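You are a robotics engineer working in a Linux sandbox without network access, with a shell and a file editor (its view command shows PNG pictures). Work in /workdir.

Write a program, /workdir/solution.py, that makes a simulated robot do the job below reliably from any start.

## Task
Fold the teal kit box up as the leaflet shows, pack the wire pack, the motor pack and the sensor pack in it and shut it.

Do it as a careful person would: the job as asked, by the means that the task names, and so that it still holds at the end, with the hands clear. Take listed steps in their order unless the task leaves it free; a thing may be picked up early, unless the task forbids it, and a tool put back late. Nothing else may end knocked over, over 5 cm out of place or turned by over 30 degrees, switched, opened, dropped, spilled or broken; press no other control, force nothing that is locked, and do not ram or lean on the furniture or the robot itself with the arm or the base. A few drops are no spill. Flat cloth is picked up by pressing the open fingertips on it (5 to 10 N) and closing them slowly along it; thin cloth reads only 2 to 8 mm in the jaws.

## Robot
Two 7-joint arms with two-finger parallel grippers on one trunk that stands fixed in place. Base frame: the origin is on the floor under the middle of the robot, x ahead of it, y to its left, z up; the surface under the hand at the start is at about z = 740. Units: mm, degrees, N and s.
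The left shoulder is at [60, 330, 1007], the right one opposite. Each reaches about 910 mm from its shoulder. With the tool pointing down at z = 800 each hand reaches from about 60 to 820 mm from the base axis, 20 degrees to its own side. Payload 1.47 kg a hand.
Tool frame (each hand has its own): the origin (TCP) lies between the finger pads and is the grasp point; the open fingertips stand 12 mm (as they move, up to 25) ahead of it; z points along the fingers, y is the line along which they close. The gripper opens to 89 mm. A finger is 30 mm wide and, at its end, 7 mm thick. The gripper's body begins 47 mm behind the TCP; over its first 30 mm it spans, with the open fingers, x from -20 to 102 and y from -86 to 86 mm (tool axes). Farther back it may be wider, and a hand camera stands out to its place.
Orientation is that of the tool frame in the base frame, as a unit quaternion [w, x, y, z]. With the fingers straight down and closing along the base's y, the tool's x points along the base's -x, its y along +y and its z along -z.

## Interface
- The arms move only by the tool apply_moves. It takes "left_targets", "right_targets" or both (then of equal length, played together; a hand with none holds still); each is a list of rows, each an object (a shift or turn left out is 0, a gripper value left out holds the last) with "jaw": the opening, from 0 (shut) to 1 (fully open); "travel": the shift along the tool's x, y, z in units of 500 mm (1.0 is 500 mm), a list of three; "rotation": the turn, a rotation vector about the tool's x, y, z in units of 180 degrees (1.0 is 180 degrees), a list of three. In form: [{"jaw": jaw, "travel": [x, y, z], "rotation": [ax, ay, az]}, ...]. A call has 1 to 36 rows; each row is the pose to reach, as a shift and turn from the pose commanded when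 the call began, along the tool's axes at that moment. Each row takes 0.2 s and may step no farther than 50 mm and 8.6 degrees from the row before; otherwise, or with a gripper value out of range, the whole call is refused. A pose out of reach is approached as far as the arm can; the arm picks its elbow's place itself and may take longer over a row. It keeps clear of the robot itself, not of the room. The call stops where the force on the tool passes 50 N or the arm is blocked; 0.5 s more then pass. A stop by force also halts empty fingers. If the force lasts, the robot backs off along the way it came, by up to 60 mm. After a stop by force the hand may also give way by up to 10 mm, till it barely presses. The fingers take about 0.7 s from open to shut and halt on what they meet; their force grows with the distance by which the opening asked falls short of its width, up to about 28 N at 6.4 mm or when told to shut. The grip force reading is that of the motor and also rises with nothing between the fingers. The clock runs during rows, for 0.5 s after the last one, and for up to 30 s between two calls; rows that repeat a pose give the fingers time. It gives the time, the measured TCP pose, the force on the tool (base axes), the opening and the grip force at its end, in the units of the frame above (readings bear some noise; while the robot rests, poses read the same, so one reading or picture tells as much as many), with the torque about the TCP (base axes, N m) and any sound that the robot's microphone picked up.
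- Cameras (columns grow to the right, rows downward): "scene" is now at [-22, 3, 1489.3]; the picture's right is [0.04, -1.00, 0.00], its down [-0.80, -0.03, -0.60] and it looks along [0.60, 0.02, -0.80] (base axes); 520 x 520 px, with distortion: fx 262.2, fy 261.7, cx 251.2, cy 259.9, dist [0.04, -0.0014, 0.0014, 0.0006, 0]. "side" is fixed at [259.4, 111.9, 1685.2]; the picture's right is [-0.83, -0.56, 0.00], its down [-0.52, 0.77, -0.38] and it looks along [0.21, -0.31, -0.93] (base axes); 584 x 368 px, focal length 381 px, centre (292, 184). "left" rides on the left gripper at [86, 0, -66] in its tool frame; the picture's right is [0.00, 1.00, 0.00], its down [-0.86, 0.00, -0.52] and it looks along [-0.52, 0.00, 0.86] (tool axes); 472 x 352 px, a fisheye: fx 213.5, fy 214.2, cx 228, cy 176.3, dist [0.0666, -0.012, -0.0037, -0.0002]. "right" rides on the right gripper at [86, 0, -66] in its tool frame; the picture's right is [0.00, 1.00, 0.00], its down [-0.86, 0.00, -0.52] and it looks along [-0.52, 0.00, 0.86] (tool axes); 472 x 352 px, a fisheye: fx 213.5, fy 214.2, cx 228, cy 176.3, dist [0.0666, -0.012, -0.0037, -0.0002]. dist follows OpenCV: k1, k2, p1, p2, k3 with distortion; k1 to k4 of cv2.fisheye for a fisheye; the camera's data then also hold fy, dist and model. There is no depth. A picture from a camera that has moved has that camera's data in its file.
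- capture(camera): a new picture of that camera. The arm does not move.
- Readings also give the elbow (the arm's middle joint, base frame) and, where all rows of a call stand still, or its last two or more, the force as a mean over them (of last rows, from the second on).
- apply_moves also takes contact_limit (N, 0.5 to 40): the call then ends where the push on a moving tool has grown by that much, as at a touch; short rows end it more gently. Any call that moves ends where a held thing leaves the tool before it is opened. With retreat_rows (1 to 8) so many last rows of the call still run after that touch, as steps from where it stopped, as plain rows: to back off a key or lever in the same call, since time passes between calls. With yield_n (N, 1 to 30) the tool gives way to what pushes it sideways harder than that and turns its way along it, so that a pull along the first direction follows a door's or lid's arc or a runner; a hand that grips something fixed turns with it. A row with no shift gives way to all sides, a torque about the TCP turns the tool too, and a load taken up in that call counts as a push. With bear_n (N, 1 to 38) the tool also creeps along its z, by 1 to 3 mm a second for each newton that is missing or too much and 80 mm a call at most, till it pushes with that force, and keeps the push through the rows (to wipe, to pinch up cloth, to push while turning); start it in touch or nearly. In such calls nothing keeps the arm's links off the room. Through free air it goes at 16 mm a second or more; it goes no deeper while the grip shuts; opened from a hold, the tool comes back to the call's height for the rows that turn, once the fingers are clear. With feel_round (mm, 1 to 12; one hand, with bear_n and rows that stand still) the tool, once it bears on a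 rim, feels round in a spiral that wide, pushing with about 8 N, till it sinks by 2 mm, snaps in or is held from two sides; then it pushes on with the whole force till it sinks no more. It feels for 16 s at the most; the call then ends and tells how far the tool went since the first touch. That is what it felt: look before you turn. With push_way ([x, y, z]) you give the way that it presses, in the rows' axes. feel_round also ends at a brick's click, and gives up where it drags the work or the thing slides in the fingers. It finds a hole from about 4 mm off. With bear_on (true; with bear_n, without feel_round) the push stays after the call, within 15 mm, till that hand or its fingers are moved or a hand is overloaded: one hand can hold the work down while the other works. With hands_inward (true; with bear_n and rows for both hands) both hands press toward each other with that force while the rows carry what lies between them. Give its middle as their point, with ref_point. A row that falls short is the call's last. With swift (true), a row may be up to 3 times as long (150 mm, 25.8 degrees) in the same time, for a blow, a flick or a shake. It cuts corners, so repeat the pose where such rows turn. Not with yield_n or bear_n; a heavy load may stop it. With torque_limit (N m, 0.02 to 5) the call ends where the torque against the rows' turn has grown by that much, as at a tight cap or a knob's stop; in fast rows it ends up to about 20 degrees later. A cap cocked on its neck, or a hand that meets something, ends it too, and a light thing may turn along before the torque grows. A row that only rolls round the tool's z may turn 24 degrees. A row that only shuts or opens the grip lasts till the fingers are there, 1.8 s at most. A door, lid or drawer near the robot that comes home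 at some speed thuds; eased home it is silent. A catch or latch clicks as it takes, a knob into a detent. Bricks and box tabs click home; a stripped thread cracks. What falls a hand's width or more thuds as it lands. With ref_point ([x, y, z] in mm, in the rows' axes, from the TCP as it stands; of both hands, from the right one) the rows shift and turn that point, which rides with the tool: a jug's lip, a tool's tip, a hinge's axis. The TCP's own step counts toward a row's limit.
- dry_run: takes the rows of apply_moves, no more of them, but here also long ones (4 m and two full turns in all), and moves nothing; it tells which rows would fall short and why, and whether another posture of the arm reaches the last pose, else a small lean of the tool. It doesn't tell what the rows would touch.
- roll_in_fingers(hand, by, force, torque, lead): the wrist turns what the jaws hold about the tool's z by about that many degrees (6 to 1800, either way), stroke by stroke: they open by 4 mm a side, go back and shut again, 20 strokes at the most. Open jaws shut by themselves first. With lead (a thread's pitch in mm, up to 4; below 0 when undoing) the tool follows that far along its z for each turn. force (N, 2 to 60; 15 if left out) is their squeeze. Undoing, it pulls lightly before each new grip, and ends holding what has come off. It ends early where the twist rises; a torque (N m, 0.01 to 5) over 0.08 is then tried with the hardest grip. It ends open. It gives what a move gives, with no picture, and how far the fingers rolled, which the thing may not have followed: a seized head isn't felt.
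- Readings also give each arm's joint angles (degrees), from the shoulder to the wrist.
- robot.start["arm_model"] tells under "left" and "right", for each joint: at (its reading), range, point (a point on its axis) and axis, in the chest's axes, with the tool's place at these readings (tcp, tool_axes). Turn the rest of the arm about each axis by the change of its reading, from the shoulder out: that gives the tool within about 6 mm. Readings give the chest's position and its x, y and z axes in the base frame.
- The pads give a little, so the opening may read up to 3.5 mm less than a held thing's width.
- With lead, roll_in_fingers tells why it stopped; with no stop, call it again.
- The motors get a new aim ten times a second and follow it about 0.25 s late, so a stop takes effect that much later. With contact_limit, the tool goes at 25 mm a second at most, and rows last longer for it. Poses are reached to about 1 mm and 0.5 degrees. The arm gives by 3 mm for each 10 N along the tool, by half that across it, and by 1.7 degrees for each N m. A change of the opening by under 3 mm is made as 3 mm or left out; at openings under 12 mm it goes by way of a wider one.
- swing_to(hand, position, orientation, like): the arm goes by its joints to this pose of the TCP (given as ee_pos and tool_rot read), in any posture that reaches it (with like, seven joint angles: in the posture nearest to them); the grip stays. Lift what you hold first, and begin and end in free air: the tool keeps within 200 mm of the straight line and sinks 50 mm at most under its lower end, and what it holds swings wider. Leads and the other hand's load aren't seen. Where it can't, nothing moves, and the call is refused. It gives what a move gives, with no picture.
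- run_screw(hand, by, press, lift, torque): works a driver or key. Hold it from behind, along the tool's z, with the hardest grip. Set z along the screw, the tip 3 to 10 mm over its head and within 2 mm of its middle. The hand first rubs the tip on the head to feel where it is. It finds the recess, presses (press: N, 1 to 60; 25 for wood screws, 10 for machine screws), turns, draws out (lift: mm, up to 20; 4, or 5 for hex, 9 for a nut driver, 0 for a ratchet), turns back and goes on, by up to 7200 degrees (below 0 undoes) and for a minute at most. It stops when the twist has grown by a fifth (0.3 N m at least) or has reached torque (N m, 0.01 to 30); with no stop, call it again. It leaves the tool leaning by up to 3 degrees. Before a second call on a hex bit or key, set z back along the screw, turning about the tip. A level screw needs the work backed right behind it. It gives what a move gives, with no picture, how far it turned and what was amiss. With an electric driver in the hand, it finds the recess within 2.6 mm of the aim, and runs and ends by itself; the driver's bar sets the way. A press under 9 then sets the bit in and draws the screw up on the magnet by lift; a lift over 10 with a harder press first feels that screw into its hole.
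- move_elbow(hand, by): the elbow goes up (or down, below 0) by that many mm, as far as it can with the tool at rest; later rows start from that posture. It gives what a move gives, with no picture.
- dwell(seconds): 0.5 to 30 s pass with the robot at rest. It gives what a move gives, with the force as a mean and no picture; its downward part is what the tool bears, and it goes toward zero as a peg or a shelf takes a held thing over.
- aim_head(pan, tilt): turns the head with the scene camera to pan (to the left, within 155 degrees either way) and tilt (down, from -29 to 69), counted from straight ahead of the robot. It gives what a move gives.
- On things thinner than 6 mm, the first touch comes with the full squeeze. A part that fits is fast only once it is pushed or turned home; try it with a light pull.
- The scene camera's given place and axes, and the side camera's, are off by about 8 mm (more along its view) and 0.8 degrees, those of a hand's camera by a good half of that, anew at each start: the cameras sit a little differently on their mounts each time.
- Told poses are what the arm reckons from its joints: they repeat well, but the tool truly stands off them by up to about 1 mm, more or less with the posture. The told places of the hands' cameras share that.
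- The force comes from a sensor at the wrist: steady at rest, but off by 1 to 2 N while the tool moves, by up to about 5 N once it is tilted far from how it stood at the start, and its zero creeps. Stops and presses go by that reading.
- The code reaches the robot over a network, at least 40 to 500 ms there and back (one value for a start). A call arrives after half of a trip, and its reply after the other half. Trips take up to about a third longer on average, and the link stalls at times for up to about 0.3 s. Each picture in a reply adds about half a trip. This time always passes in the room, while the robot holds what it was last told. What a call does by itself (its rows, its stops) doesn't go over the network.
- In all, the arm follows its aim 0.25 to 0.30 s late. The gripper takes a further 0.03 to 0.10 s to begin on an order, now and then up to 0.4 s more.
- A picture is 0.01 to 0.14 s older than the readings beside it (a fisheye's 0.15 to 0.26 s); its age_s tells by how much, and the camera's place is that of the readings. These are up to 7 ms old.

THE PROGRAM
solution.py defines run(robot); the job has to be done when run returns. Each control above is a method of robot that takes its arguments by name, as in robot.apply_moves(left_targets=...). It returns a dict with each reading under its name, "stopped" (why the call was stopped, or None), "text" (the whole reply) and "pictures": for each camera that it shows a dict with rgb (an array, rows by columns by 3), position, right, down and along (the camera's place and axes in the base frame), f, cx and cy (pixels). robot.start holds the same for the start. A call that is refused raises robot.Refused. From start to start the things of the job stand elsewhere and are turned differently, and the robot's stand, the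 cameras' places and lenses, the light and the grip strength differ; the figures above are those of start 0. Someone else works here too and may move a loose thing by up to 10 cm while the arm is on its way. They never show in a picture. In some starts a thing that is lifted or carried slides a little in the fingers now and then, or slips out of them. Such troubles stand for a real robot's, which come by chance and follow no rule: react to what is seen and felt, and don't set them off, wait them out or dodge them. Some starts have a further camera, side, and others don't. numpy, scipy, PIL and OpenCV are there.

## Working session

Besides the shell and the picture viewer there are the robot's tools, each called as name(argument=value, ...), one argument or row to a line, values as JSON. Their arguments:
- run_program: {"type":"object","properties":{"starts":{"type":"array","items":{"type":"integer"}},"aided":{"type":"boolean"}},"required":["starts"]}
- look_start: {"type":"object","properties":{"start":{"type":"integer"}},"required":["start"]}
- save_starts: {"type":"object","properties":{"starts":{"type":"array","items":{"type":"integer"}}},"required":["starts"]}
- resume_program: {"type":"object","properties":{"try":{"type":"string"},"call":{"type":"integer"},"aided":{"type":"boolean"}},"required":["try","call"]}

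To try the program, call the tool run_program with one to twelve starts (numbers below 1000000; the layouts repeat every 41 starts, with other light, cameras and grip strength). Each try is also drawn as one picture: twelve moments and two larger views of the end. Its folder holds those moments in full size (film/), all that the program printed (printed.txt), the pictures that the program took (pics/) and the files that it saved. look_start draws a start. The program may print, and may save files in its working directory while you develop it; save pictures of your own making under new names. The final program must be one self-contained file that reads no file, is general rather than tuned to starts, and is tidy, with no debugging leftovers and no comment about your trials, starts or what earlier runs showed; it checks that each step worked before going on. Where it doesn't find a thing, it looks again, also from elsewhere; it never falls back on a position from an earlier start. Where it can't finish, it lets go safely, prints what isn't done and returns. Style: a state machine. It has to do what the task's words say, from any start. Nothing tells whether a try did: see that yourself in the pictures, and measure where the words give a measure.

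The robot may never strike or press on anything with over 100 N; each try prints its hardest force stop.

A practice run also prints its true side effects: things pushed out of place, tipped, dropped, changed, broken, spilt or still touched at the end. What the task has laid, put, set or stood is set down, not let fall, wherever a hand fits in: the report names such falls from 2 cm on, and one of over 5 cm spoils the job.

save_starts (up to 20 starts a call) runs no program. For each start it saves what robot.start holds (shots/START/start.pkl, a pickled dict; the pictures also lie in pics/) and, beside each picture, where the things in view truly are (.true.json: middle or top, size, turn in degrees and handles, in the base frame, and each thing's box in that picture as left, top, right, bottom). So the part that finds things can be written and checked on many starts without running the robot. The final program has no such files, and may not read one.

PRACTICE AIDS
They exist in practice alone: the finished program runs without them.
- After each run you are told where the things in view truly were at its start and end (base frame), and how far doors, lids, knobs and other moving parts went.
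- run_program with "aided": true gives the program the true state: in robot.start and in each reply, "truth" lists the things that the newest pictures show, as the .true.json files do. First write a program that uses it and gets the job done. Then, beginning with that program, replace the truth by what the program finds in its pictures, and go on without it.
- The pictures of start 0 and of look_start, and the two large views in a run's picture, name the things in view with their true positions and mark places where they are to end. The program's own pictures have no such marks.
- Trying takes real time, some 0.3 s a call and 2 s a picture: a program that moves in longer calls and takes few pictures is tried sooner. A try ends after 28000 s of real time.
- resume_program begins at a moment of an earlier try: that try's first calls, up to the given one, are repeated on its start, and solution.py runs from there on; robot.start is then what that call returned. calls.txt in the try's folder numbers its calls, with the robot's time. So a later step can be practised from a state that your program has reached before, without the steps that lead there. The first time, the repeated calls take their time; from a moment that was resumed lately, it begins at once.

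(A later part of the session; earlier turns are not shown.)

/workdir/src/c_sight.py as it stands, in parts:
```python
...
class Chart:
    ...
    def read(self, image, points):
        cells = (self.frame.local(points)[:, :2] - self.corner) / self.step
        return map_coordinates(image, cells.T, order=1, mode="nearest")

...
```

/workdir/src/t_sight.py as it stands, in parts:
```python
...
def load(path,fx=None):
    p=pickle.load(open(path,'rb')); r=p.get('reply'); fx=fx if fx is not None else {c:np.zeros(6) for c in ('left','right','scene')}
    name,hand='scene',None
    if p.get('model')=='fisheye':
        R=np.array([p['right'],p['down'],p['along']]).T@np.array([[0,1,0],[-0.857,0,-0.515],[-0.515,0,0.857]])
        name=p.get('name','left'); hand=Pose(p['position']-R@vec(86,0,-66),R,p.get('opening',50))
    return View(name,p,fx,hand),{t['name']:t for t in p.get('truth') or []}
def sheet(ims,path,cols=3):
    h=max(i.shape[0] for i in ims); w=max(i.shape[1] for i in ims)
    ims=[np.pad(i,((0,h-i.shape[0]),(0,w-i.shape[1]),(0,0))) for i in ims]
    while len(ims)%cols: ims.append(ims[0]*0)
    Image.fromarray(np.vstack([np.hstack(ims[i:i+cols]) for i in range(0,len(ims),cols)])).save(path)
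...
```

```bash
cd /workdir && ./L2 043 27 3 5 6 9 21 13 | cut -c1-420
```

```text
== 043_start13:  survey#0 librate#6 z739.7 err(0.8 0.1 0.1)  d_sides#33 [FS=89 FBE=-15 FFE=-15] pick:wR pick:sL pick:mR slide (366 -55 -4)
  glance #130 err(-0.9 0.7 -0.1) ag0.41
 [NS=88 NBE=-13 NFE=-14] rn_ears#153 [NS=84 FS=84] [NS=85 FS=84] l_front#202 [WT=72] k_front#230 <click, click> [FW=89] pack#272
  SETBACK #277 the grip on the wire pack failed
 recover#277 pack#286 pick:wR pick:mR pick:sL d_wings#329
  !#335 left row 5: arm would meet other arm; short by 29 mm and 1 degrees)
  SETBACK #337 a hand can't get to its place
 recover#337 d_wings#348 [NWG=91] [FWG=91] ld_flap#409 [FLAP=65] ise_lid#439 slide (405 -91 -1) [BW=31 LID=3] hut_lid#471 check#505
  look #509 (405 -83 -2) err(0.1 -0.9 -0.6) ag0.84 LID=89/94.3 FLAP=90/85.4
END 1046s cpu 28s FW=89.5 WT=92.8 IW=86.4 BW=87.6 LID=94.3 FLAP=85.4 NS=89.6 NWG=88.6 NBE=89.4 NFE=89.6 FS=89.6 FWG=88.6 FBE=89.4 FFE=89.6
== 043_start21:  survey#0 librate#6 z741.2 err(0.5 -0.7 0.4)  d_sides#32
  !#38 stopped in row 12 (right): force on tool passed its limit at 50 N ; 
  SETBACK #38 stopped in row 12 (right hand): the force on the tool passed its limit at 50 N (the readings are
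 recover#38 d_sides#47 [FS=88 FBE=-13 FFE=-13] pick:wR pick:mR slide (412 -102 -2) [NS=87 NFE=-14] rn_ears#152
  glance #167 err(2.6 -1.0 0.1) ag0.84
 [NS=87 FS=85] [NS=83 FS=84] l_front#201
  look #231 (412 -105 -1) err(0.9 -0.7 0.3) ag0.81 WT=94/70.5
 k_front#231
  glance #237 err(1.7 3.8 0.1) ag0.69
 <click, click> [FW=88] pack#279 pick:wR pick:mL pick:sR d_wings#323 slide (414 9 2)
  glance #341 err(-3.0 0.8 0.6) ag0.96
 [NWG=78]
  glance #373 err(-2.8 0.6 0.7) ag0.88
 [NWG=92] [FWG=93] ld_flap#415 [FLAP=64] ise_lid#445 [BW=31 LID=1] hut_lid#464
  SETBACK #474 the hand found no hold
 recover#474
  look #483 (411 11 3) err(0.5 -1.4 1.5) ag0.59
 ise_lid#483 hut_lid#483 check#517
  look #521 (411 17 4) err(0.5 -0.6 0.9) ag0.81 LID=87/95.1 FLAP=90/84.6
END 1177s cpu 28s FW=89.5 WT=93.7 IW=85.5 BW=87.7 LID=95.1 FLAP=84.6 NS=89.7 NWG=89.6 NBE=89.5 NFE=89.6 FS=89.7 FWG=90.1 FBE=89.5 FFE=89.6
== 043_start27:  survey#0 librate#6 z739.6 err(-0.0 1.5 -0.0)  d_sides#34 [NS=88 NBE=-13 NFE=-13] slide (498 -104 0) [FS=91 FBE=-22 FFE=-23] rn_ears#114 [NS=84 FS=86] [NS=84 FS=84] l_front#165 [WT=72] k_front#194 <click, click> [FW=89] pack#251 pick:wL pick:mR pick:sL d_wings#299 slide (498 -9 0)
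  !#319 stopped in row 2 (left): arm was blocked (hand on something outside); 
  SETBACK #319 stopped in row 2 (left hand): the arm was blocked (hand on something outside); the commanded po
 recover#319 d_wings#329 [NWG=91] [FWG=90] ld_flap#392 [FLAP=64] ise_lid#423 [BW=32 LID=3] hut_lid#443 check#477
  SETBACK #481 the box isn't where it was
 recover#481
  SETBACK #489 the box isn't where it was
  SETBACK #498 the box isn't where it was
  SETBACK #507 the box isn't where it was
  SETBACK #516 the box isn't where it was
  SETBACK #525 the box isn't where it was
  SETBACK #534 the box isn't where it was
  SETBACK #542 the box isn't where it was
  SETBACK #551 the box isn't where it was
  SETBACK #561 the box isn't where it was
END 1269s cpu 37s FW=89.4 WT=91.6 IW=87.6 BW=29.2 LID=0.3 FLAP=63.2 NS=89.3 NWG=89.9 NBE=83.7 NFE=89.6 FS=89.3 FWG=89.1 FBE=83.7 FFE=89.6
== 043_start3:  survey#0 librate#6 z739.9 err(0.6 0.5 -0.1)  d_sides#33
  !#53 left row 3: arm would meet other arm; short by 5 mm and 0 degrees)
 [NS=86] pick:mL pick:sL slide (360 -22 -2) [FS=89 FBE=-15 FFE=-16] rn_ears#136 [NS=83 FS=89] [NS=83 FS=84] l_front#184 [WT=71] k_front#212
  !#238 stopped in row 2 (left): force on tool passed its limit at 51 N ; 
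  SETBACK #238 stopped in row 2 (left hand): the force on the tool passed its limit at 51 N (the readings are 
 recover#238
  look #250 (363 -33 -3) err(0.3 0.1 -0.1) ag0.85 WT=39/70.5 IW=54/16.1
 d_sides#250 rn_ears#250 l_front#250
  SETBACK #259 stopped in row 4 (left hand): the force on the tool passed its limit at 52 N (the readings are 
 recover#259
  look #269 (364 -39 -4) err(1.0 -0.4 -0.2) ag0.75 WT=30/70.3
 l_front#269
  glance #275 err(-2.1 -0.6 -2.4) ag0.55
  SETBACK #278 stopped in row 4 (left hand): the force on the tool passed its limit at 50 N (the readings are 
 recover#278
  look #288 (365 -40 -4) err(0.8 -0.3 -0.1) ag0.78 WT=26/70.3
 l_front#288
  glance #294 err(-1.8 -0.2 -2.1) ag0.51
  SETBACK #305 the finger missed the edge
 recover#305
  look #315 (364 -41 -4) err(0.4 -1.0 -0.1) ag0.81 WT=27/70.3
 l_front#315
  glance #321 err(-1.3 -1.0 -1.8) ag0.67
  SETBACK #331 the finger missed the edge
 recover#331
  look #341 (364 -41 -4) err(0.4 -0.6 0.1) ag0.85 WT=28/70.3
 l_front#341
  SETBACK #357 the finger missed the edge
 recover#357
  look #367 (362 -42 -4) err(-0.4 -0.6 0.0) ag0.89 WT=28/70.3
 l_front#367
  SETBACK #383 the finger missed the edge
 recover#383
  look #393 (362 -42 -4) err(-0.6 -0.4 0.4) ag0.93 WT=27/70.4
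 l_front#393
  SETBACK #408 the finger missed the edge
 recover#408
  look #418 (361 -43 -4) err(-1.0 -0.9 0.5) ag0.89 WT=27/70.1
 l_front#418
  SETBACK #435 the finger missed the edge
 recover#435
  look #445 (361 -43 -4) err(-0.8 -0.9 0.2) ag0.92 WT=27/70.3
END 857s cpu 39s FW=51.5 WT=70.3 IW=1.8 FLAP=0.1 NS=81.3 NWG=0.1 NBE=80.2 NFE=81.9 FS=84.6 FWG=0.1 FBE=83.2 FFE=83.1
== 043_start5:  survey#0 librate#6
  SETBACK #33 the views of the blank disagree
 recover#33 survey#33 librate#39
  SETBACK #66 the views of the blank disagree
 recover#66 survey#66 librate#72
  SETBACK #98 the views of the blank disagree
 recover#98 survey#98 librate#104
  SETBACK #130 the views of the blank disagree
 recover#130 survey#130 librate#136
  SETBACK #162 the views of the blank disagree
 recover#162 survey#162 librate#168
  SETBACK #194 the views of the blank disagree
 recover#194 survey#194 librate#200
  SETBACK #226 the views of the blank disagree
 recover#226 survey#226 librate#232
  SETBACK #258 the views of the blank disagree
 recover#258 survey#258 librate#264
  SETBACK #291 the views of the blank disagree
 recover#291 survey#291 librate#297
  SETBACK #324 the views of the blank disagree
 recover#324
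END 563s cpu 11s
== 043_start6:  survey#0 librate#6 z739.6 err(0.2 2.1 0.2)  d_sides#33 [FS=90 FBE=-20 FFE=-21]
  SETBACK #70 a finger landed on the motor pack
 recover#70 d_sides#79 pick:mL pick:wR(407 76) err(0.1 3.1 0.5) o35.6 pick:sL slide (360 -27 0) [NS=88 NBE=-15 NFE=-15] rn_ears#167
  glance #174 err(-0.1 2.6 0.1) ag0.83
  glance #181 err(-0.0 2.7 0.4) ag0.85
 [NS=86 FS=83] [NS=88 FS=85] l_front#216
  look #243 (363 -26 -0) err(0.8 0.5 0.1) ag0.81 WT=90/72.3
 k_front#243
  glance #249 err(0.5 5.3 0.2) ag0.71
 <click, click> [FW=89] pack#289 pick:wR pick:mL pick:sR
  SETBACK #327 stopped in row 15 (right hand): the held thing left the tool; the commanded pose is now the mea
 recover#327 pack#336 pick:sL(410 -21) err(-9.6 -0.3 -1.9) o62.0
  SETBACK #349 the sensor pack met something on its way down
 recover#349 pack#359 pick:sL(414 -19) err(-8.7 -0.1 -0.5) o61.6
  SETBACK #373 the sensor pack lies out of its place
 recover#373 pack#381
  SETBACK #384 there is no room to grip the sensor pack
 recover#384 pack#393
  SETBACK #396 there is no room to grip the sensor pack
 recover#396 pack#405
  SETBACK #408 there is no room to grip the sensor pack
 recover#408 pack#417
  SETBACK #420 there is no room to grip the sensor pack
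 recover#420 pack#429
  SETBACK #432 there is no room to grip the sensor pack
 recover#432
END 849s cpu 25s FW=89.5 WT=83.5 IW=95.6 BW=0.1 LID=-0.1 FLAP=0.1 NS=89.7 NWG=0.2 NBE=80.9 NFE=89.6 FS=89.9 FWG=0.1 FBE=82 FFE=89.6
== 043_start9:  survey#0 librate#6 z739.4 err(-0.6 -0.0 0.0)  d_sides#32 [FS=89 FBE=-16 FFE=-17] pick:wR pick:mR
  SETBACK #88 stopped in row 14 (right hand): the held thing left the tool; the commanded pose is now the meas
 recover#88 d_sides#97 pick:mR slide (448 -140 0) [NS=88 NFE=-13] rn_ears#157 [NS=83 FS=85] [NS=85 FS=84] l_front#207
  look #236 (452 -141 1) err(-0.5 -1.0 0.1) ag0.67 WT=90/71.5
 k_front#236
  !#264 stopped in row 5 (left): force on tool passed its limit at 50 N ; 
  SETBACK #264 stopped in row 5 (left hand): the force on the tool passed its limit at 50 N (the readings are 
 recover#264
  look #275 (453 -141 0) err(-0.4 -0.8 -0.0) ag0.97 WT=89/72.5 IW=5/26.9
 d_sides#275 rn_ears#275 l_front#275 k_front#275 <click, click> [FW=88] pack#310 pick:wL pick:mR(561 -473) err(-0.6 2.2 -3.3) o57.5 pick:sL d_wings#354 slide (453 -25 0) [NWG=92] [FWG=90] ld_flap#427 [FLAP=63] ise_lid#458 [BW=31 LID=2] hut_lid#478 check#512
  look #516 (450 -13 0) err(-0.2 -0.8 0.6) ag0.85 LID=89/94.3 FLAP=90/85.4
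END 1048s cpu 32s FW=89.4 WT=91.9 IW=87.3 BW=87.6 LID=94.3 FLAP=85.4 NS=89.6 NWG=89.6 NBE=89.4 NFE=89.6 FS=89.6 FWG=88.8 FBE=89.4 FFE=89.6
```

```bash
cd /workdir && echo 27; ./T 043_start27 444 477 'BW|LID|FLAP' b | cut -c1-110 | sed -n '1,16p;28,34p'; ./T 043_start27 312 320 'NWG' b | cut -c1-120; echo 21; ./T 043_start21 465 475 'BW|LID|FW' b; ./T 043_start21 486 494 'BW|LID|FW' b;  ./T 043_start21 33 39 'BW' b
```

```text
27
#444 L(2 70 118) F(1 1 -1) o6 R(5 -258 194) F(0 0 0) o4 b(1 0 0) FLAP=63
#445 L(-1 57 106) F(4 1 -2) o0 R(1 -290 180) F(0 0 0) o0 b(1 0 0) FLAP=63
#447 L(-1 54 73) F(3 1 -3) o0 b(0 2 0) BW=34 FLAP=63
#448 L(-1 54 70) F(4 1 -2) o0 b(0 2 0) BW=34 FLAP=63
#449 L(-1 54 65) F(5 -2 7) o0 T1 b(0 2 0) BW=34 FLAP=63
#450 L(0 53 64) F(5 -1 13) o0 b(0 2 0) BW=32 FLAP=63
#451 L(0 52 63) F(4 -1 14) o0 b(0 2 0) BW=31 FLAP=63
#452 L(0 51 63) F(4 -1 17) o0 b(0 2 0) BW=31 FLAP=63
#453 R(0 -219 58) F(0 0 0) o0 b(0 2 0) FLAP=63
#454 R(1 -212 111) F(0 -2 1) o0 b(-3 183 1) BW=39 LID=3 FLAP=63
#455 R(0 -220 101) F(0 -3 1) o0 b(-3 192 1) BW=34 LID=5 FLAP=63
#456 R(0 -249 63) F(-1 -1 0) o83 b(-3 195 1) BW=31 LID=5 FLAP=63
#457 R(0 -248 63) F(1 -2 0) o80 b(-4 197 1) BW=31 LID=5 FLAP=63
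#458 L(-1 -142 66) F(4 1 -3) o0 b(-4 199 1) BW=32 LID=2 FLAP=63
#459 L(0 -52 96) F(4 1 -2) o0 b(-4 199 1) BW=33 LID=2 FLAP=63
#460 R(1 -264 55) F(0 0 0) o77 b(-4 218 1) BW=31 FLAP=63
#472 L(2 -150 60) F(2 0 -2) o0 R(1 -260 45) F(0 0 0) o68 b(-4 218 1) BW=31 FLAP=67
#473 L(3 -60 109) F(2 0 -1) o0 b(-4 219 1) BW=31 FLAP=66
#474 R(1 -272 41) F(0 0 0) o65 b(-4 229 1) BW=29 FLAP=76
#476 R(1 -275 45) F(0 0 0) o76 b(-4 230 1) BW=29 FLAP=63
#477 R(-1 -326 145) F(0 0 0) o76 b(-4 230 1) BW=29 FLAP=63
#312 L(58 -206 86) F(1 0 -1) o0 R(-62 -375 129) F(0 0 0) o43 b(0 1 0) 
#313 L(57 -205 14) F(1 0 -1) o0 b(0 1 0) 
#314 L(57 -205 11) F(1 0 -1) o0 b(0 1 0) 
#315 L(58 -203 4) F(1 1 10) o0 b(0 0 0) 
#316 L(58 -203 4) F(1 1 20) o0 b(0 0 0) 
#317 L(58 -203 4) F(2 1 26) o0 b(0 0 0) 
#318 L(58 -204 4) F(1 0 30) o0 b(0 0 0) 
#319 L(57 -203 5) F(1 2 1) o0 b(0 1 0) 
#320 L(56 -175 148) F(1 0 -1) o0 b(0 0 0) 
21
#465 L(1 68 120) F(0 1 0) o6 R(6 -259 195) F(0 0 1) o5 b(-1 1 0) FW=90
#466 L(-1 56 108) F(1 1 -1) o0 R(4 -291 181) F(0 0 1) o0 b(-1 1 0) FW=90
#468 L(0 56 75) F(1 1 0) o0 b(0 1 0) FW=90 BW=31
#469 L(0 56 72) F(1 1 0) o0 b(0 1 0) FW=90 BW=31
#470 L(-1 56 66) F(1 0 10) o0 b(0 1 0) FW=90 BW=31
#471 L(-1 55 65) F(3 -1 15) o0 b(0 1 0) FW=90 BW=29
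#472 L(-2 54 64) F(1 -1 16) o0 b(0 1 0) FW=89 BW=29
#473 L(-2 53 63) F(1 -1 16) o0 b(0 1 0) FW=89 BW=29
#474 L(-2 52 63) F(2 -1 17) o0 b(0 1 0) FW=89 BW=29
#475 L(-2 102 151) F(1 1 0) o0 b(0 2 0) FW=89
#487 L(-1 55 74) F(1 1 0) o0 b(0 2 0) FW=89 BW=29
#488 L(-1 55 71) F(1 1 0) o0 b(0 2 0) FW=89 BW=29
#489 L(-2 55 65) F(0 0 8) o0 b(0 2 0) FW=89 BW=29
#490 L(-2 55 64) F(1 -1 16) o0 b(0 2 0) FW=89 BW=29
#491 L(-2 54 64) F(1 -1 18) o0 b(0 2 0) FW=89 BW=29
#492 R(0 -221 54) F(1 0 2) o0 b(0 2 0) FW=89
#493 R(-1 -32 121) F(0 -1 3) o0 T1 b(-1 3 0) FW=89 BW=90 LID=30
#494 R(-1 -32 103) F(0 -1 3) o0 b(-1 5 0) FW=89 BW=90 LID=40
#33 L(232 555 264) F(0 0 0) o40 R(3 0 75) F(0 0 0) o0 b(0 1 0) 
#34 R(0 -1 12) F(0 0 0) o0 b(0 1 0) 
#35 R(0 -1 9) F(0 0 0) o0 b(0 1 0) 
#36 R(0 -1 4) F(-3 -1 12) o0 b(0 1 0) 
#37 R(0 0 4) F(0 1 13) o0 b(0 1 0) 
#38 R(0 10 4) F(0 0 0) o0 b(-9 -25 0) 
#39 R(0 9 151) F(0 0 0) o0 b(-9 -25 0) 
```

```bash
cd /workdir && echo 3; ./T 043_start3 219 239 'FW|WT|IW|NS|FS|NFE|FFE' | cut -c1-110; echo 9; ./T 043_start9 257 265 'FW|WT|IW|NS|FS|NFE|FFE' | cut -c1-110; for s in 32 34 36 27 13 6 7 8 21; do echo $s $(grep lock_front runs/043_start$s/trace.txt | python3 -c "
import sys,re
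L=[l for l in sys.stdin if re.search(r' FW=(8|9)\d',l)]
print(' | '.join(re.search(r'F\([^)]*\)',l)[0]+' '+' '.join(x for x in re.findall(r' (?:WT|IW|NFE|FFE)=(\S+)',l)) for l in L[:4]))"); done
```

```text
3
#219 L(1 96 20) F(0 0 0) o85  FW=1 WT=70 IW=8 NS=83 NFE=82 FS=84 FFE=81
#220 L(1 94 17) F(0 0 0) o85  FW=1 WT=70 IW=8 NS=83 NFE=82 FS=84 FFE=81
#221 L(1 94 16) F(0 0 2) o85  FW=1 WT=70 IW=8 NS=83 NFE=82 FS=84 FFE=81
#222 L(2 88 17) F(0 3 4) o86  FW=1 WT=70 IW=8 NS=83 NFE=82 FS=84 FFE=81
#223 L(1 84 17) F(0 3 0) o86  FW=1 WT=70 IW=8 NS=83 NFE=82 FS=84 FFE=81
#224 L(1 83 17) F(0 8 0) o86  FW=1 WT=70 IW=8 NS=83 NFE=82 FS=84 FFE=81
#225 L(1 83 17) F(1 10 1) o87  FW=1 WT=70 IW=8 NS=83 NFE=82 FS=84 FFE=81
#226 L(2 82 25) F(0 9 0) o87  FW=10 WT=70 IW=8 NS=83 NFE=82 FS=84 FFE=81
#227 L(1 81 33) F(0 9 0) o87  FW=19 WT=70 IW=8 NS=83 NFE=82 FS=84 FFE=81
#228 L(1 77 41) F(-1 9 1) o87  FW=29 WT=70 IW=8 NS=83 NFE=82 FS=84 FFE=81
#229 L(1 72 48) F(0 8 3) o87  FW=38 WT=70 IW=8 NS=83 NFE=82 FS=84 FFE=81
#230 L(1 66 54) F(0 8 5) o87  FW=47 WT=70 IW=8 NS=83 NFE=82 FS=84 FFE=81
#231 L(2 60 58) F(0 8 6) o87  FW=55 WT=70 IW=8 NS=83 NFE=83 FS=83 FFE=83
#232 L(1 76 42) F(-1 9 5) o87  FW=30 WT=70 IW=8 NS=83 NFE=82 FS=83 FFE=81
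#233 L(1 103 45) F(0 0 0) o85  FW=24 WT=70 IW=8 NS=83 NFE=82 FS=83 FFE=81
#234 L(1 97 34) F(0 0 1) o85  FW=24 WT=70 IW=8 NS=83 NFE=82 FS=83 FFE=81
#235 L(0 36 68) F(0 7 -2) o86  FW=92 WT=61 IW=7 NS=82 NFE=103 FS=83 FFE=104
#236 L(1 49 53) F(-3 6 11) o45  FW=94 WT=65 IW=14 NS=82 NFE=121 FS=82 FFE=120
#237 L(1 48 51) F(-10 11 31) o46  FW=93 WT=51 IW=37 NS=82 NFE=120 FS=82 FFE=119
#238 L(1 51 54) F(0 5 9) o40  FW=93 WT=60 IW=27 NS=83 NFE=119 FS=83 FFE=119
#239 L(1 53 57) F(0 1 1) o56  FW=84 WT=71 IW=19 NS=84 NFE=100 FS=84 FFE=100
9
#257 L(-1 105 46) F(1 0 0) o86  FW=23 WT=72 IW=5 NS=83 NFE=82 FS=83 FFE=82
#258 L(0 98 34) F(0 0 0) o86  FW=23 WT=72 IW=5 NS=83 NFE=82 FS=83 FFE=82
#259 L(0 36 68) F(-1 4 1) o86  FW=90 WT=64 IW=5 NS=83 NFE=100 FS=83 FFE=100
#260 L(1 51 52) F(-2 5 6) o43  FW=92 WT=72 IW=11 NS=85 NFE=111 FS=85 FFE=111
#261 L(1 51 50) F(-3 6 14) o42  FW=91 WT=76 IW=14 NS=87 NFE=111 FS=87 FFE=111
#262 L(1 52 46) F(-5 5 22) o39  FW=91 WT=80 IW=18 NS=90 NFE=111 FS=90 FFE=111
#263 L(1 54 44) F(-6 4 29) o37  FW=91 WT=81 IW=20 NS=92 NFE=111 FS=92 FFE=111
#264 L(1 61 29) F(-1 2 2) o32  FW=90 WT=97 IW=48 NS=91 NFE=90 FS=91 FFE=91
#265 L(2 65 29) F(0 5 1) o46  FW=90 WT=97 IW=45 NS=91 NFE=90 FS=91 FFE=90
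32 F(-2 4 0) 67 1 101 100 | F(-0 1 1) 86 2 92 91 | F(-0 2 2) 91 3 90 90 | F(-1 1 7) 94 13 89 89
34 F(0 3 2) 64 5 99 100 | F(-1 3 6) 73 12 108 108 | F(1 1 2) 88 8 90 90 | F(1 -1 3) 96 10 90 90
36 F(1 3 0) 66 6 97 93 | F(0 1 1) 84 8 96 95 | F(1 -0 2) 96 11 92 91 | F(1 -1 3) 98 21 90 90
27 F(0 4 -3) 63 8 100 99 | F(-1 4 2) 71 15 105 105 | F(-2 5 8) 80 16 104 104 | F(-1 1 0) 98 17 93 93
13 F(-1 4 -1) 64 4 103 102 | F(-1 4 1) 84 10 88 88 | F(-4 5 10) 89 10 89 89 | F(-5 -0 15) 92 13 89 89
6 F(0 4 1) 69 1 92 92 | F(0 1 0) 89 4 92 92 | F(-1 0 4) 94 13 89 89 | F(0 -1 2) 90 30 89 89
7 F(-1 4 2) 68 4 91 91 | F(-1 1 1) 88 7 91 91 | F(-1 1 6) 93 15 89 89 | F(-1 -1 4) 88 35 89 89
8 F(1 5 1) 66 5 97 99 | F(-1 5 4) 78 10 105 105 | F(1 3 3) 96 9 90 90 | F(1 2 2) 98 23 90 90
21 F(0 4 1) 66 4 95 94 | F(-0 2 2) 82 8 94 95 | F(-0 1 4) 95 11 89 89 | F(0 1 3) 98 19 90 90
```

```bash
cd /workdir && ./T 043_start3 137 184 'NS|FS|NFE|FFE|NBE|FBE' | cut -c1-120 | grep -v "^#[0-9]* L.*R(" | sed 's/ F(/ (/' | awk 'NR>4' | head -42
```

```text
#142 R(-96 -109 100) (0 0 0) o60  NS=86 NBE=-9 NFE=-9 FS=88 FFE=-15
#144 R(-95 -107 36) (0 0 0) o60  NS=86 NBE=-9 NFE=-9 FS=88 FFE=-15
#145 R(-87 -109 36) (-1 0 0) o8  NS=87 NFE=-9 FS=88 FFE=-15
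#146 R(-62 -29 36) (0 0 0) o8  NS=84 NBE=144 NFE=-9 FS=88 FBE=-15 FFE=-15
#148 R(-45 -75 100) (0 -1 0) o20  NS=82 NBE=81 NFE=-9 FS=88 FBE=-15 FFE=-15
#149 R(96 -108 100) (0 0 0) o61  NS=82 NFE=-9 FS=88 FBE=-15 FFE=-15
#151 R(96 -109 36) (0 0 0) o61  NBE=81 NFE=-9 FS=88 FBE=-15 FFE=-15
#152 R(88 -110 35) (0 0 0) o8  NBE=81 NFE=-9 FS=88 FBE=-2 FFE=-15
#153 R(65 -31 36) (0 0 0) o8  NS=82 NBE=81 NFE=-9 FS=84 FBE=144 FFE=-15
#155 R(45 -76 100) (0 0 0) o20  NBE=81 NFE=-9 FS=88 FBE=84 FFE=-15
#156 L(43 128 47) (0 0 0) o75  NBE=81 NFE=-9 FS=88 FBE=84 FFE=-15
#162 R(1 -191 10) (0 0 0) o75  NBE=81 NFE=-9 FBE=84 FFE=-15
#163 R(1 -191 7) (0 0 0) o75  NBE=81 NFE=-9 FBE=84 FFE=-15
#164 R(-1 -190 3) (-4 -3 19) o78  NBE=81 NFE=-9 FBE=84 FFE=-15
#165 R(-1 -191 3) (0 -2 22) o79  NBE=81 NFE=-9 FBE=84 FFE=-15
#166 L(-96 109 100) (0 0 0) o60  NS=82 NBE=81 NFE=-9 FBE=84
#168 L(-96 109 36) (0 0 0) o60  NS=82 NFE=-9 FBE=84
#169 L(-87 109 36) (0 0 0) o7  NS=86 NBE=80
#170 L(-63 31 36) (0 0 0) o7  NS=85 NBE=80 NFE=146 FBE=84
#172 L(-46 76 100) (0 0 0) o20  NS=83 NBE=80 NFE=82 FBE=84
#173 L(96 109 100) (0 0 0) o60  NBE=80 FS=88 FBE=84 FFE=-15
#175 L(97 110 36) (0 0 0) o60  NBE=80 FS=88 FFE=-15
#176 L(88 111 36) (1 0 0) o6  NBE=80 FS=89
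#177 L(64 31 36) (0 0 0) o6  NBE=80 FS=87 FBE=84 FFE=145
#179 L(46 77 100) (0 0 0) o20  NBE=80 FS=84 FBE=84 FFE=81
#180 R(-1 -190 42) (-1 0 0) o75  NBE=80 FS=84 FBE=84 FFE=81
```

```bash
cd /workdir && ./T 043_start6 321 373 'XX' b | cut -c1-100 | grep -v "L(.*R(" ; python3 - <<'EOF'
import pickle,glob,numpy as np
for f in sorted(glob.glob('/workdir/runs/043_start6/v03[2-8]*.pkl')):
    d=pickle.load(open(f,'rb')); t=d['now'].get('sensor pack'); m=d['now'].get('motor pack')
    if t: print(f[-8:-4],d['name'],t['centre'],t['yaw'],t.get('tilt'), m and m['centre'])
EOF
python3 - <<'EOF'
exec(open('/workdir/src/t_sight.py').read())
ims=[]
for f in sorted(glob.glob('/workdir/runs/043_start5/v00[0-3]*.pkl'))[:9]:
    d=pickle.load(open(f,'rb')); rgb=np.asarray(d['picture']['rgb']); print(f[-8:-4],d['name'],(rgb.max(2)>=250).mean().round(2),(rgb.min(2)>=250).mean().round(2),np.percentile(rgb.min(2),[30,50,70]))
    ims.append(cv2.resize(rgb,(314,234),interpolation=cv2.INTER_AREA))
sheet(ims,'/workdir/v/a.png',3)
EOF
```

```text
#323 R(210 110 81) F(-1 0 -1) o84 b(-1 0 0) 
#324 R(210 110 10) F(-1 0 0) o84 b(-1 0 0) 
#325 R(210 110 4) F(-1 0 0) o62 b(-1 0 0) 
#326 R(210 110 68) F(-1 0 -1) o62 b(-1 0 0) 
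#327 R(53 0 66) F(-1 0 0) o56 b(-1 0 0) 
#328 R(53 -1 150) F(-1 0 0) o56 b(-1 0 0) 
#339 L(45 4 81) F(-1 0 -1) o86 b(-1 -1 0) 
#340 L(45 4 11) F(0 0 -1) o86 b(-1 -1 0) 
#341 L(45 4 4) F(0 0 0) o62 b(-1 -1 0) 
#342 L(45 3 68) F(0 0 -1) o62 b(-1 -1 0) 
#343 L(54 1 67) F(0 0 -1) o62 b(-1 -1 0) 
#344 L(50 2 28) F(0 0 -1) o62 b(2 -1 0) 
#345 L(49 1 26) F(0 0 -1) o62 b(3 -1 0) 
#346 L(50 2 68) F(0 0 -1) o62 b(3 -1 0) 
#347 L(43 5 68) F(0 0 -1) o62 b(3 -1 0) 
#348 L(41 5 24) F(0 0 0) o62 b(4 -2 0) 
#349 L(40 5 23) F(0 0 -1) o62 b(5 -3 -1) 
#350 L(40 6 27) F(0 0 0) o77 b(5 -3 -1) 
#351 L(39 6 153) F(0 0 0) o77 b(5 -3 -1) 
#362 L(44 9 79) F(0 0 0) o79 b(-1 -1 0) 
#363 L(44 8 10) F(1 -1 2) o79 b(-1 -1 0) 
#364 L(44 9 4) F(0 0 0) o62 b(-1 -1 0) 
#365 L(44 8 68) F(0 0 -1) o62 b(-1 -1 0) 
#366 L(54 1 68) F(0 0 -1) o62 b(-1 -1 0) 
#367 L(53 0 4) F(0 0 0) o62 b(-1 -1 0) 
#368 L(54 0 4) F(-1 -1 2) o62 b(-1 -1 0) 
#369 L(55 1 7) F(0 0 -1) o71 b(-1 -1 0) 
#370 L(55 0 97) F(0 0 0) o71 b(-1 -1 0) 
0322 right [574.0, 82.0, 749.0] 0.0 0 [368.0, -24.0, 754.0]
0333 scene [419.0, -24.0, 752.0] -89.0 0 [368.0, -24.0, 754.0]
0335 left [419.0, -24.0, 752.0] -89.0 0 [368.0, -24.0, 754.0]
0336 right [419.0, -24.0, 752.0] -89.0 0 [368.0, -24.0, 754.0]
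0338 left [419.0, -24.0, 752.0] -89.0 0 [368.0, -24.0, 754.0]
0356 scene [422.0, -22.0, 752.0] -92.0 0 [374.0, -26.0, 754.0]
0358 left [422.0, -22.0, 752.0] -92.0 0 [374.0, -26.0, 754.0]
0359 right [422.0, -22.0, 752.0] -92.0 0 [374.0, -26.0, 754.0]
0361 left [422.0, -22.0, 752.0] -92.0 0 [374.0, -26.0, 754.0]
0372 left [433.0, -27.0, 752.0] -90.0 0 [374.0, -25.0, 754.0]
0373 right [433.0, -27.0, 752.0] -90.0 0 [374.0, -25.0, 754.0]
0378 scene [433.0, -27.0, 752.0] -90.0 0 [374.0, -25.0, 754.0]
0380 left [433.0, -27.0, 752.0] -90.0 0 [374.0, -25.0, 754.0]
0381 right [433.0, -27.0, 752.0] -90.0 0 [374.0, -25.0, 754.0]
0384 right [433.0, -27.0, 752.0] -90.0 0 [374.0, -25.0, 754.0]
0006 scene 0.04 0.04 [ 64. 139. 170.]
0008 right 0.27 0.24 [ 96. 114. 166.]
0011 right 0.17 0.14 [ 85. 102. 125.]
0013 right 0.3 0.26 [ 90. 113. 184.]
0015 right 0.42 0.36 [ 99. 131. 254.]
0026 left 0.0 0.0 [ 45.  61. 104.]
0029 left 0.0 0.0 [ 51.  69. 118.]
0031 left 0.0 0.0 [ 47.  64. 107.]
0033 left 0.0 0.0 [ 50.  69. 108.]
```

View /workdir/v/a.png

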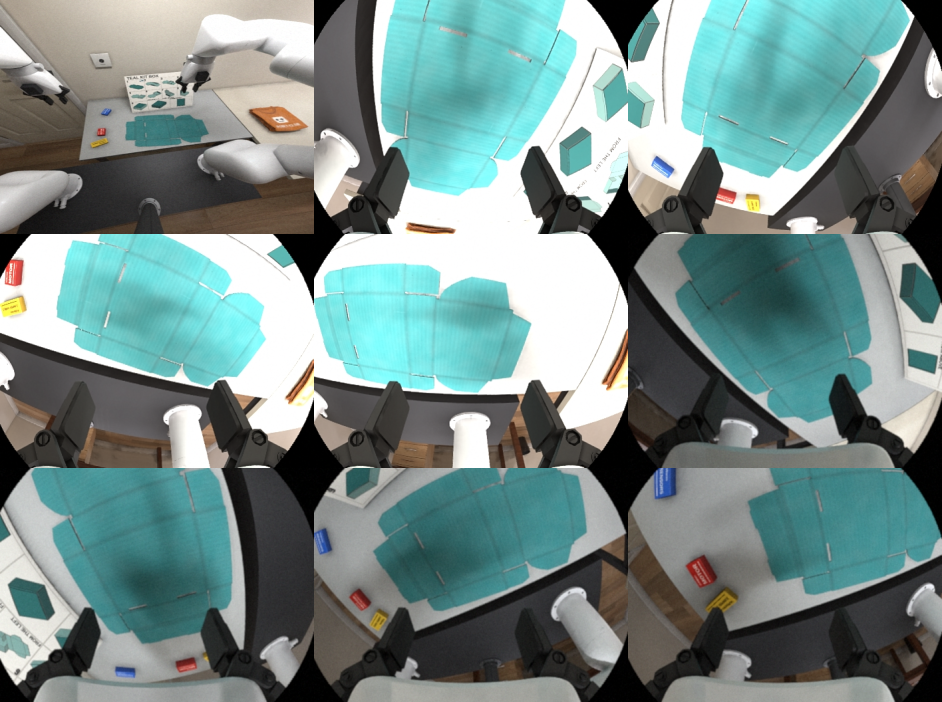

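```bash
cd /workdir && wc -l src/[a-h]_*.py src/z_debug.py && cat src/a_base.py src/b_model.py
```

```text
  127 src/a_base.py
  126 src/b_model.py
  275 src/c_sight.py
  134 src/d_room.py
  303 src/e_arms.py
  647 src/f_job.py
  118 src/z_debug.py
 1730 total
import re
from collections import Counter
from contextlib import suppress
from itertools import permutations, product

import cv2
import numpy as np
from scipy.ndimage import map_coordinates
from scipy.optimize import least_squares
from scipy.spatial.transform import Rotation

EX, EY, UP = np.eye(3)
DOWN = -UP
OPEN = 88.8
HANDS = {"left": 1, "right": -1}


# ---------------------------------------------------------------- geometry

def vec(*v):
    return np.array(v, float)


def norm(v):
    return float(np.linalg.norm(v))


def unit(v):
    return np.asarray(v, float) / norm(v)


def sind(a):
    return np.sin(np.radians(a))


def cosd(a):
    return np.cos(np.radians(a))


def wrap(a):
    return (a + 180) % 360 - 180


def heading(v):
    return np.degrees(np.arctan2(v[1], v[0]))


def other(hand):
    return "left" if hand == "right" else "right"


def turn(axis, degrees):
    return Rotation.from_rotvec(unit(axis) * np.radians(degrees)).as_matrix()


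def leaning(toward, angle):
    """The way the fingers point when the hand leans over towards that side."""
    return DOWN * cosd(angle) - np.asarray(toward) * sind(angle)


def inside(outline, points, margin=0.0):
    """Which points lie within a convex outline, grown by the margin."""
    edges = np.roll(outline, -1, 0) - outline
    normals = edges[:, ::-1] * [1, -1] / np.linalg.norm(edges, axis=1)[:, None]
    normals *= np.sign(((outline - outline.mean(0)) * normals).sum(1))[:, None]
    return (points[..., :2] @ normals.T - (outline * normals).sum(1) <= margin).all(-1)


def tip_reach(opening):
    """How far the fingertips stand ahead of the TCP; the fingers swing on 55 mm links."""
    return np.sqrt(55.0 ** 2 - (35.5 - (OPEN - min(opening, OPEN)) / 2) ** 2) - 30.0


class Pose:
    """A hand's TCP, its axes (as columns) and its opening."""

    def __init__(self, p, R, opening):
        self.p, self.R, self.opening = np.asarray(p, float), R, opening

    @property
    def tip(self):
        return self.p + self.R[:, 2] * tip_reach(self.opening)

    def shifted(self, d):
        return Pose(self.p + d, self.R, self.opening)

    def opened(self, opening):
        return Pose(self.p, self.R, opening)

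    def swivel(self, goal):
        return Rotation.from_matrix(self.R.T @ goal.R).as_rotvec()

    def near(self, goal, distance, angle):
        return norm(goal.p - self.p) < distance and np.degrees(norm(self.swivel(goal))) < angle

    def between(self, goal, t):
        return Pose(self.p + (goal.p - self.p) * t, self.R @ Rotation.from_rotvec(self.swivel(goal) * t).as_matrix(),
                    self.opening + (goal.opening - self.opening) * t)

    def towards(self, goal, step, least=1):
        """Evenly spaced poses from here (left out) to the goal."""
        n = int(np.ceil(max(least, norm(goal.p - self.p) / step - 1e-6, np.degrees(norm(self.swivel(goal))) / 7)))
        return [self.between(goal, t) for t in np.arange(1, n + 1) / n]


class Frame:
    """A level frame with its origin on the table."""

    def __init__(self, x, y, z, yaw):
        self.o, self.yaw, self.M = vec(x, y, z), wrap(yaw), turn(UP, yaw)

    def world(self, p):
        return self.o + np.asarray(p, float) @ self.M.T

    def local(self, p):
        return (np.asarray(p, float) - self.o) @ self.M

    def way(self, d):
        return self.M @ np.asarray(d, float)

    def pose(self, tip, fingers, camera, opening):
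        """The pose that puts the middle between the fingertips at 'tip'."""
        z, x = unit(self.way(fingers)), self.way(camera)
        x = unit(x - z * (x @ z))
        return Pose(self.world(tip) - z * tip_reach(opening), np.column_stack([x, np.cross(z, x), z]), opening)


# ---------------------------------------------------------------- the kit

# The box's frame: origin under the middle of its floor, y towards the front wall, x to the far side.
CARD = 3.0
PACKS = {"wire pack": (84.0, 36.0, 18.0), "motor pack": (56.0, 40.0, 22.0), "sensor pack": (62.0, 42.0, 18.0)}
SIDES = {"near": -1, "far": 1}
ENDS = {"back": -1, "front": 1}
GRIP_HEIGHT = 4.5
BY_ENDS = {"wire pack": False, "motor pack": True, "sensor pack": True}
# The panels that are folded straight up: a point on the crease, the way to the free edge and how far that is.
FOLDS = {"near side": ((-86.5, 0, 0), -EX, 50.5), "far side": ((86.5, 0, 0), EX, 50.5),
         "near wing": ((-82, -205, 0), -EX, 43), "far wing": ((82, -205, 0), EX, 43),
         "flap": ((0, -256, 0), -EY, 43)}
# Where the other hand holds the card while a panel is folded across: its x, and how far the hand leans aside.
HOLDS = {"near side": (62, 0), "far side": (-62, 0), "near wing": (58, 26), "far wing": (-58, 0)}
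SHUT = {"back wall": 90, "lid": 90, "flap": 90}
COVER = (*SHUT, "near wing", "far wing")
# Tucking the flap in: the lid's and the flap's angle, how far from its crease the flap is pushed, the hand's lean.
TUCK = ((64, 60, 32, 40), (64, 75, 31, 38), (64, 90, 30, 35), (64, 102, 28, 30), (64, 112, 27, 25),
        (68, 111, 25, 25), (72, 109, 23, 25), (77, 105, 20, 25), (82, 96, 9, 25))
LOCKED = {"front wall": 90, "wall top": 84, "inner wall": 95, "near side": 89, "far side": 89,
          "near front ear": 90, "far front ear": 90}


class Panel:
    """A stiff piece of the flat blank, hinged to its parent; 'out' points from the crease to its free edge."""

    def __init__(self, parent, crease, out, outline):
        self.parent, self.out, self.outline = parent, out, np.array(outline, float)
        self.crease = out * abs(crease) + UP * CARD / 2


def make_panels():
    def strip(y0, w0, y1, w1):
        return [(-w0, y0), (w0, y0), (w1, y1), (-w1, y1)]

    panels = {"floor": Panel(None, 0, EY, strip(-71.5, 86.5, 71.5, 86.5)),
              "front wall": Panel("floor", 71.5, EY, strip(71.5, 86, 122.5, 86)),
              "wall top": Panel("front wall", 122.5, EY, strip(122.5, 84, 129.5, 84)),
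              "inner wall": Panel("wall top", 129.5, EY, strip(129.5, 83, 178.5, 80)),
              "back wall": Panel("floor", 71.5, -EY, strip(-71.5, 86, -123, 86)),
              "lid": Panel("back wall", 123, -EY, strip(-123, 82, -256, 82)),
              "flap": Panel("lid", 256, -EY, strip(-256, 77, -299, 67))}
    side = np.array([(86.5, -68), (137, -68), (137, 68), (86.5, 68)])
    ear = np.array([(89, 68), (135, 68), (135, 109), (125, 128), (89, 128)])
    wing = np.array([(82, -131), (92, -134), (102, -140), (112, -153), (125, -178), (125, -233), (82, -249)])
    tab = np.array([(30, 178.5), (62, 178.5), (62, 181), (30, 181)])
    for name, sx in SIDES.items():
        panels[f"{name} side"] = Panel("floor", 86.5, EX * sx, side * [sx, 1])
        panels[f"{name} wing"] = Panel("lid", 82, EX * sx, wing * [sx, 1])
        panels[f"{name} tab"] = Panel("inner wall", 178.5, EY, tab * [sx, 1])
        for end, sy in ENDS.items():
            panels[f"{name} {end} ear"] = Panel(f"{name} side", 68, EY * sy, ear * [sx, sy])
    return panels


PANELS = make_panels()


def make_rim():
    """Points along the panels' outlines: panel, place, outward normal and whether the edge is a cut one."""
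    owner, places, normals = [], [], []
    for i, panel in enumerate(PANELS.values()):
        for a, b in zip(panel.outline, np.roll(panel.outline, -1, 0)):
            n, normal = int(norm(b - a) / 6), unit((b - a)[::-1] * [1, -1])
            normal *= np.sign((a - panel.outline.mean(0)) @ normal)
            for k in range(n):
                owner.append(i)
                places.append([*(a + (b - a) * (k + 0.5) / n), CARD / 2])
                normals.append([*normal, 0])
    places, normals = np.array(places), np.array(normals)
    joined = np.any([inside(panel.outline, places + normals * 0.5) for panel in PANELS.values()], 0)
    return np.array(owner), places, normals, ~joined


RIM_OWNER, RIM_PLACE, RIM_NORMAL, RIM_CUT = make_rim()


class Box:
    """Where the box lies and how far each of its creases is folded."""

    def __init__(self, frame, angles=None):
        self.frame, self.angles = frame, dict(angles or dict.fromkeys(PANELS, 0.0))

    def folded(self, angles):
        return Box(self.frame, {**self.angles, **angles})

    def placings(self):
        """For each panel, the turn and shift that take it from the flat blank to its place."""
        placed = {None: (self.frame.M, self.frame.o)}
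        for name, panel in PANELS.items():
            R, t = placed[panel.parent]
            if self.angles[name]:
                fold = turn(np.cross(panel.out, UP), self.angles[name])
                R, t = R @ fold, t + R @ (panel.crease - fold @ panel.crease)
            placed[name] = R, t
        return np.array([placed[n][0] for n in PANELS]), np.array([placed[n][1] for n in PANELS])

    def outlines(self):
        return [np.insert(panel.outline, 2, CARD / 2, 1) @ R.T + t
                for panel, R, t in zip(PANELS.values(), *self.placings())]

    def rim(self, eye, which=slice(None)):
        """The rim points on those faces that the eye sees, with their outward normals and the faces' normals."""
        R, t = (x[RIM_OWNER[which]] for x in self.placings())
        points = np.einsum("nij,nj->ni", R, RIM_PLACE[which]) + t
        faces = R[:, :, 2] * np.sign(((eye - points) * R[:, :, 2]).sum(1))[:, None]
        return points + faces * CARD / 2, np.einsum("nij,nj->ni", R, RIM_NORMAL[which]), faces

    def crossings(self, eye, points):
        """For each point and panel, at what share of the way to the point the sight line meets the panel."""
        shares = np.full((len(points), len(PANELS)), np.inf)
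        for i, (panel, R, t) in enumerate(zip(PANELS.values(), *self.placings())):
            start, ways = (eye - t) @ R, (points - eye) @ R
            share = (CARD / 2 - start[2]) / np.where(np.abs(ways[:, 2]) < 1e-6, 1e-6, ways[:, 2])
            hit = inside(panel.outline, start + ways * share[:, None], 1.0) & (share > 0)
            shares[hit, i] = share[hit]
        return shares


def pack_rim(name, frame):
    length, width, _ = PACKS[name]
    ring = [(1, 1), (1, 0), (1, -1), (0, -1), (-1, -1), (-1, 0), (-1, 1), (0, 1)]
    return frame.world([(a * length / 2, b * width / 2, 0) for a, b in ring])
```

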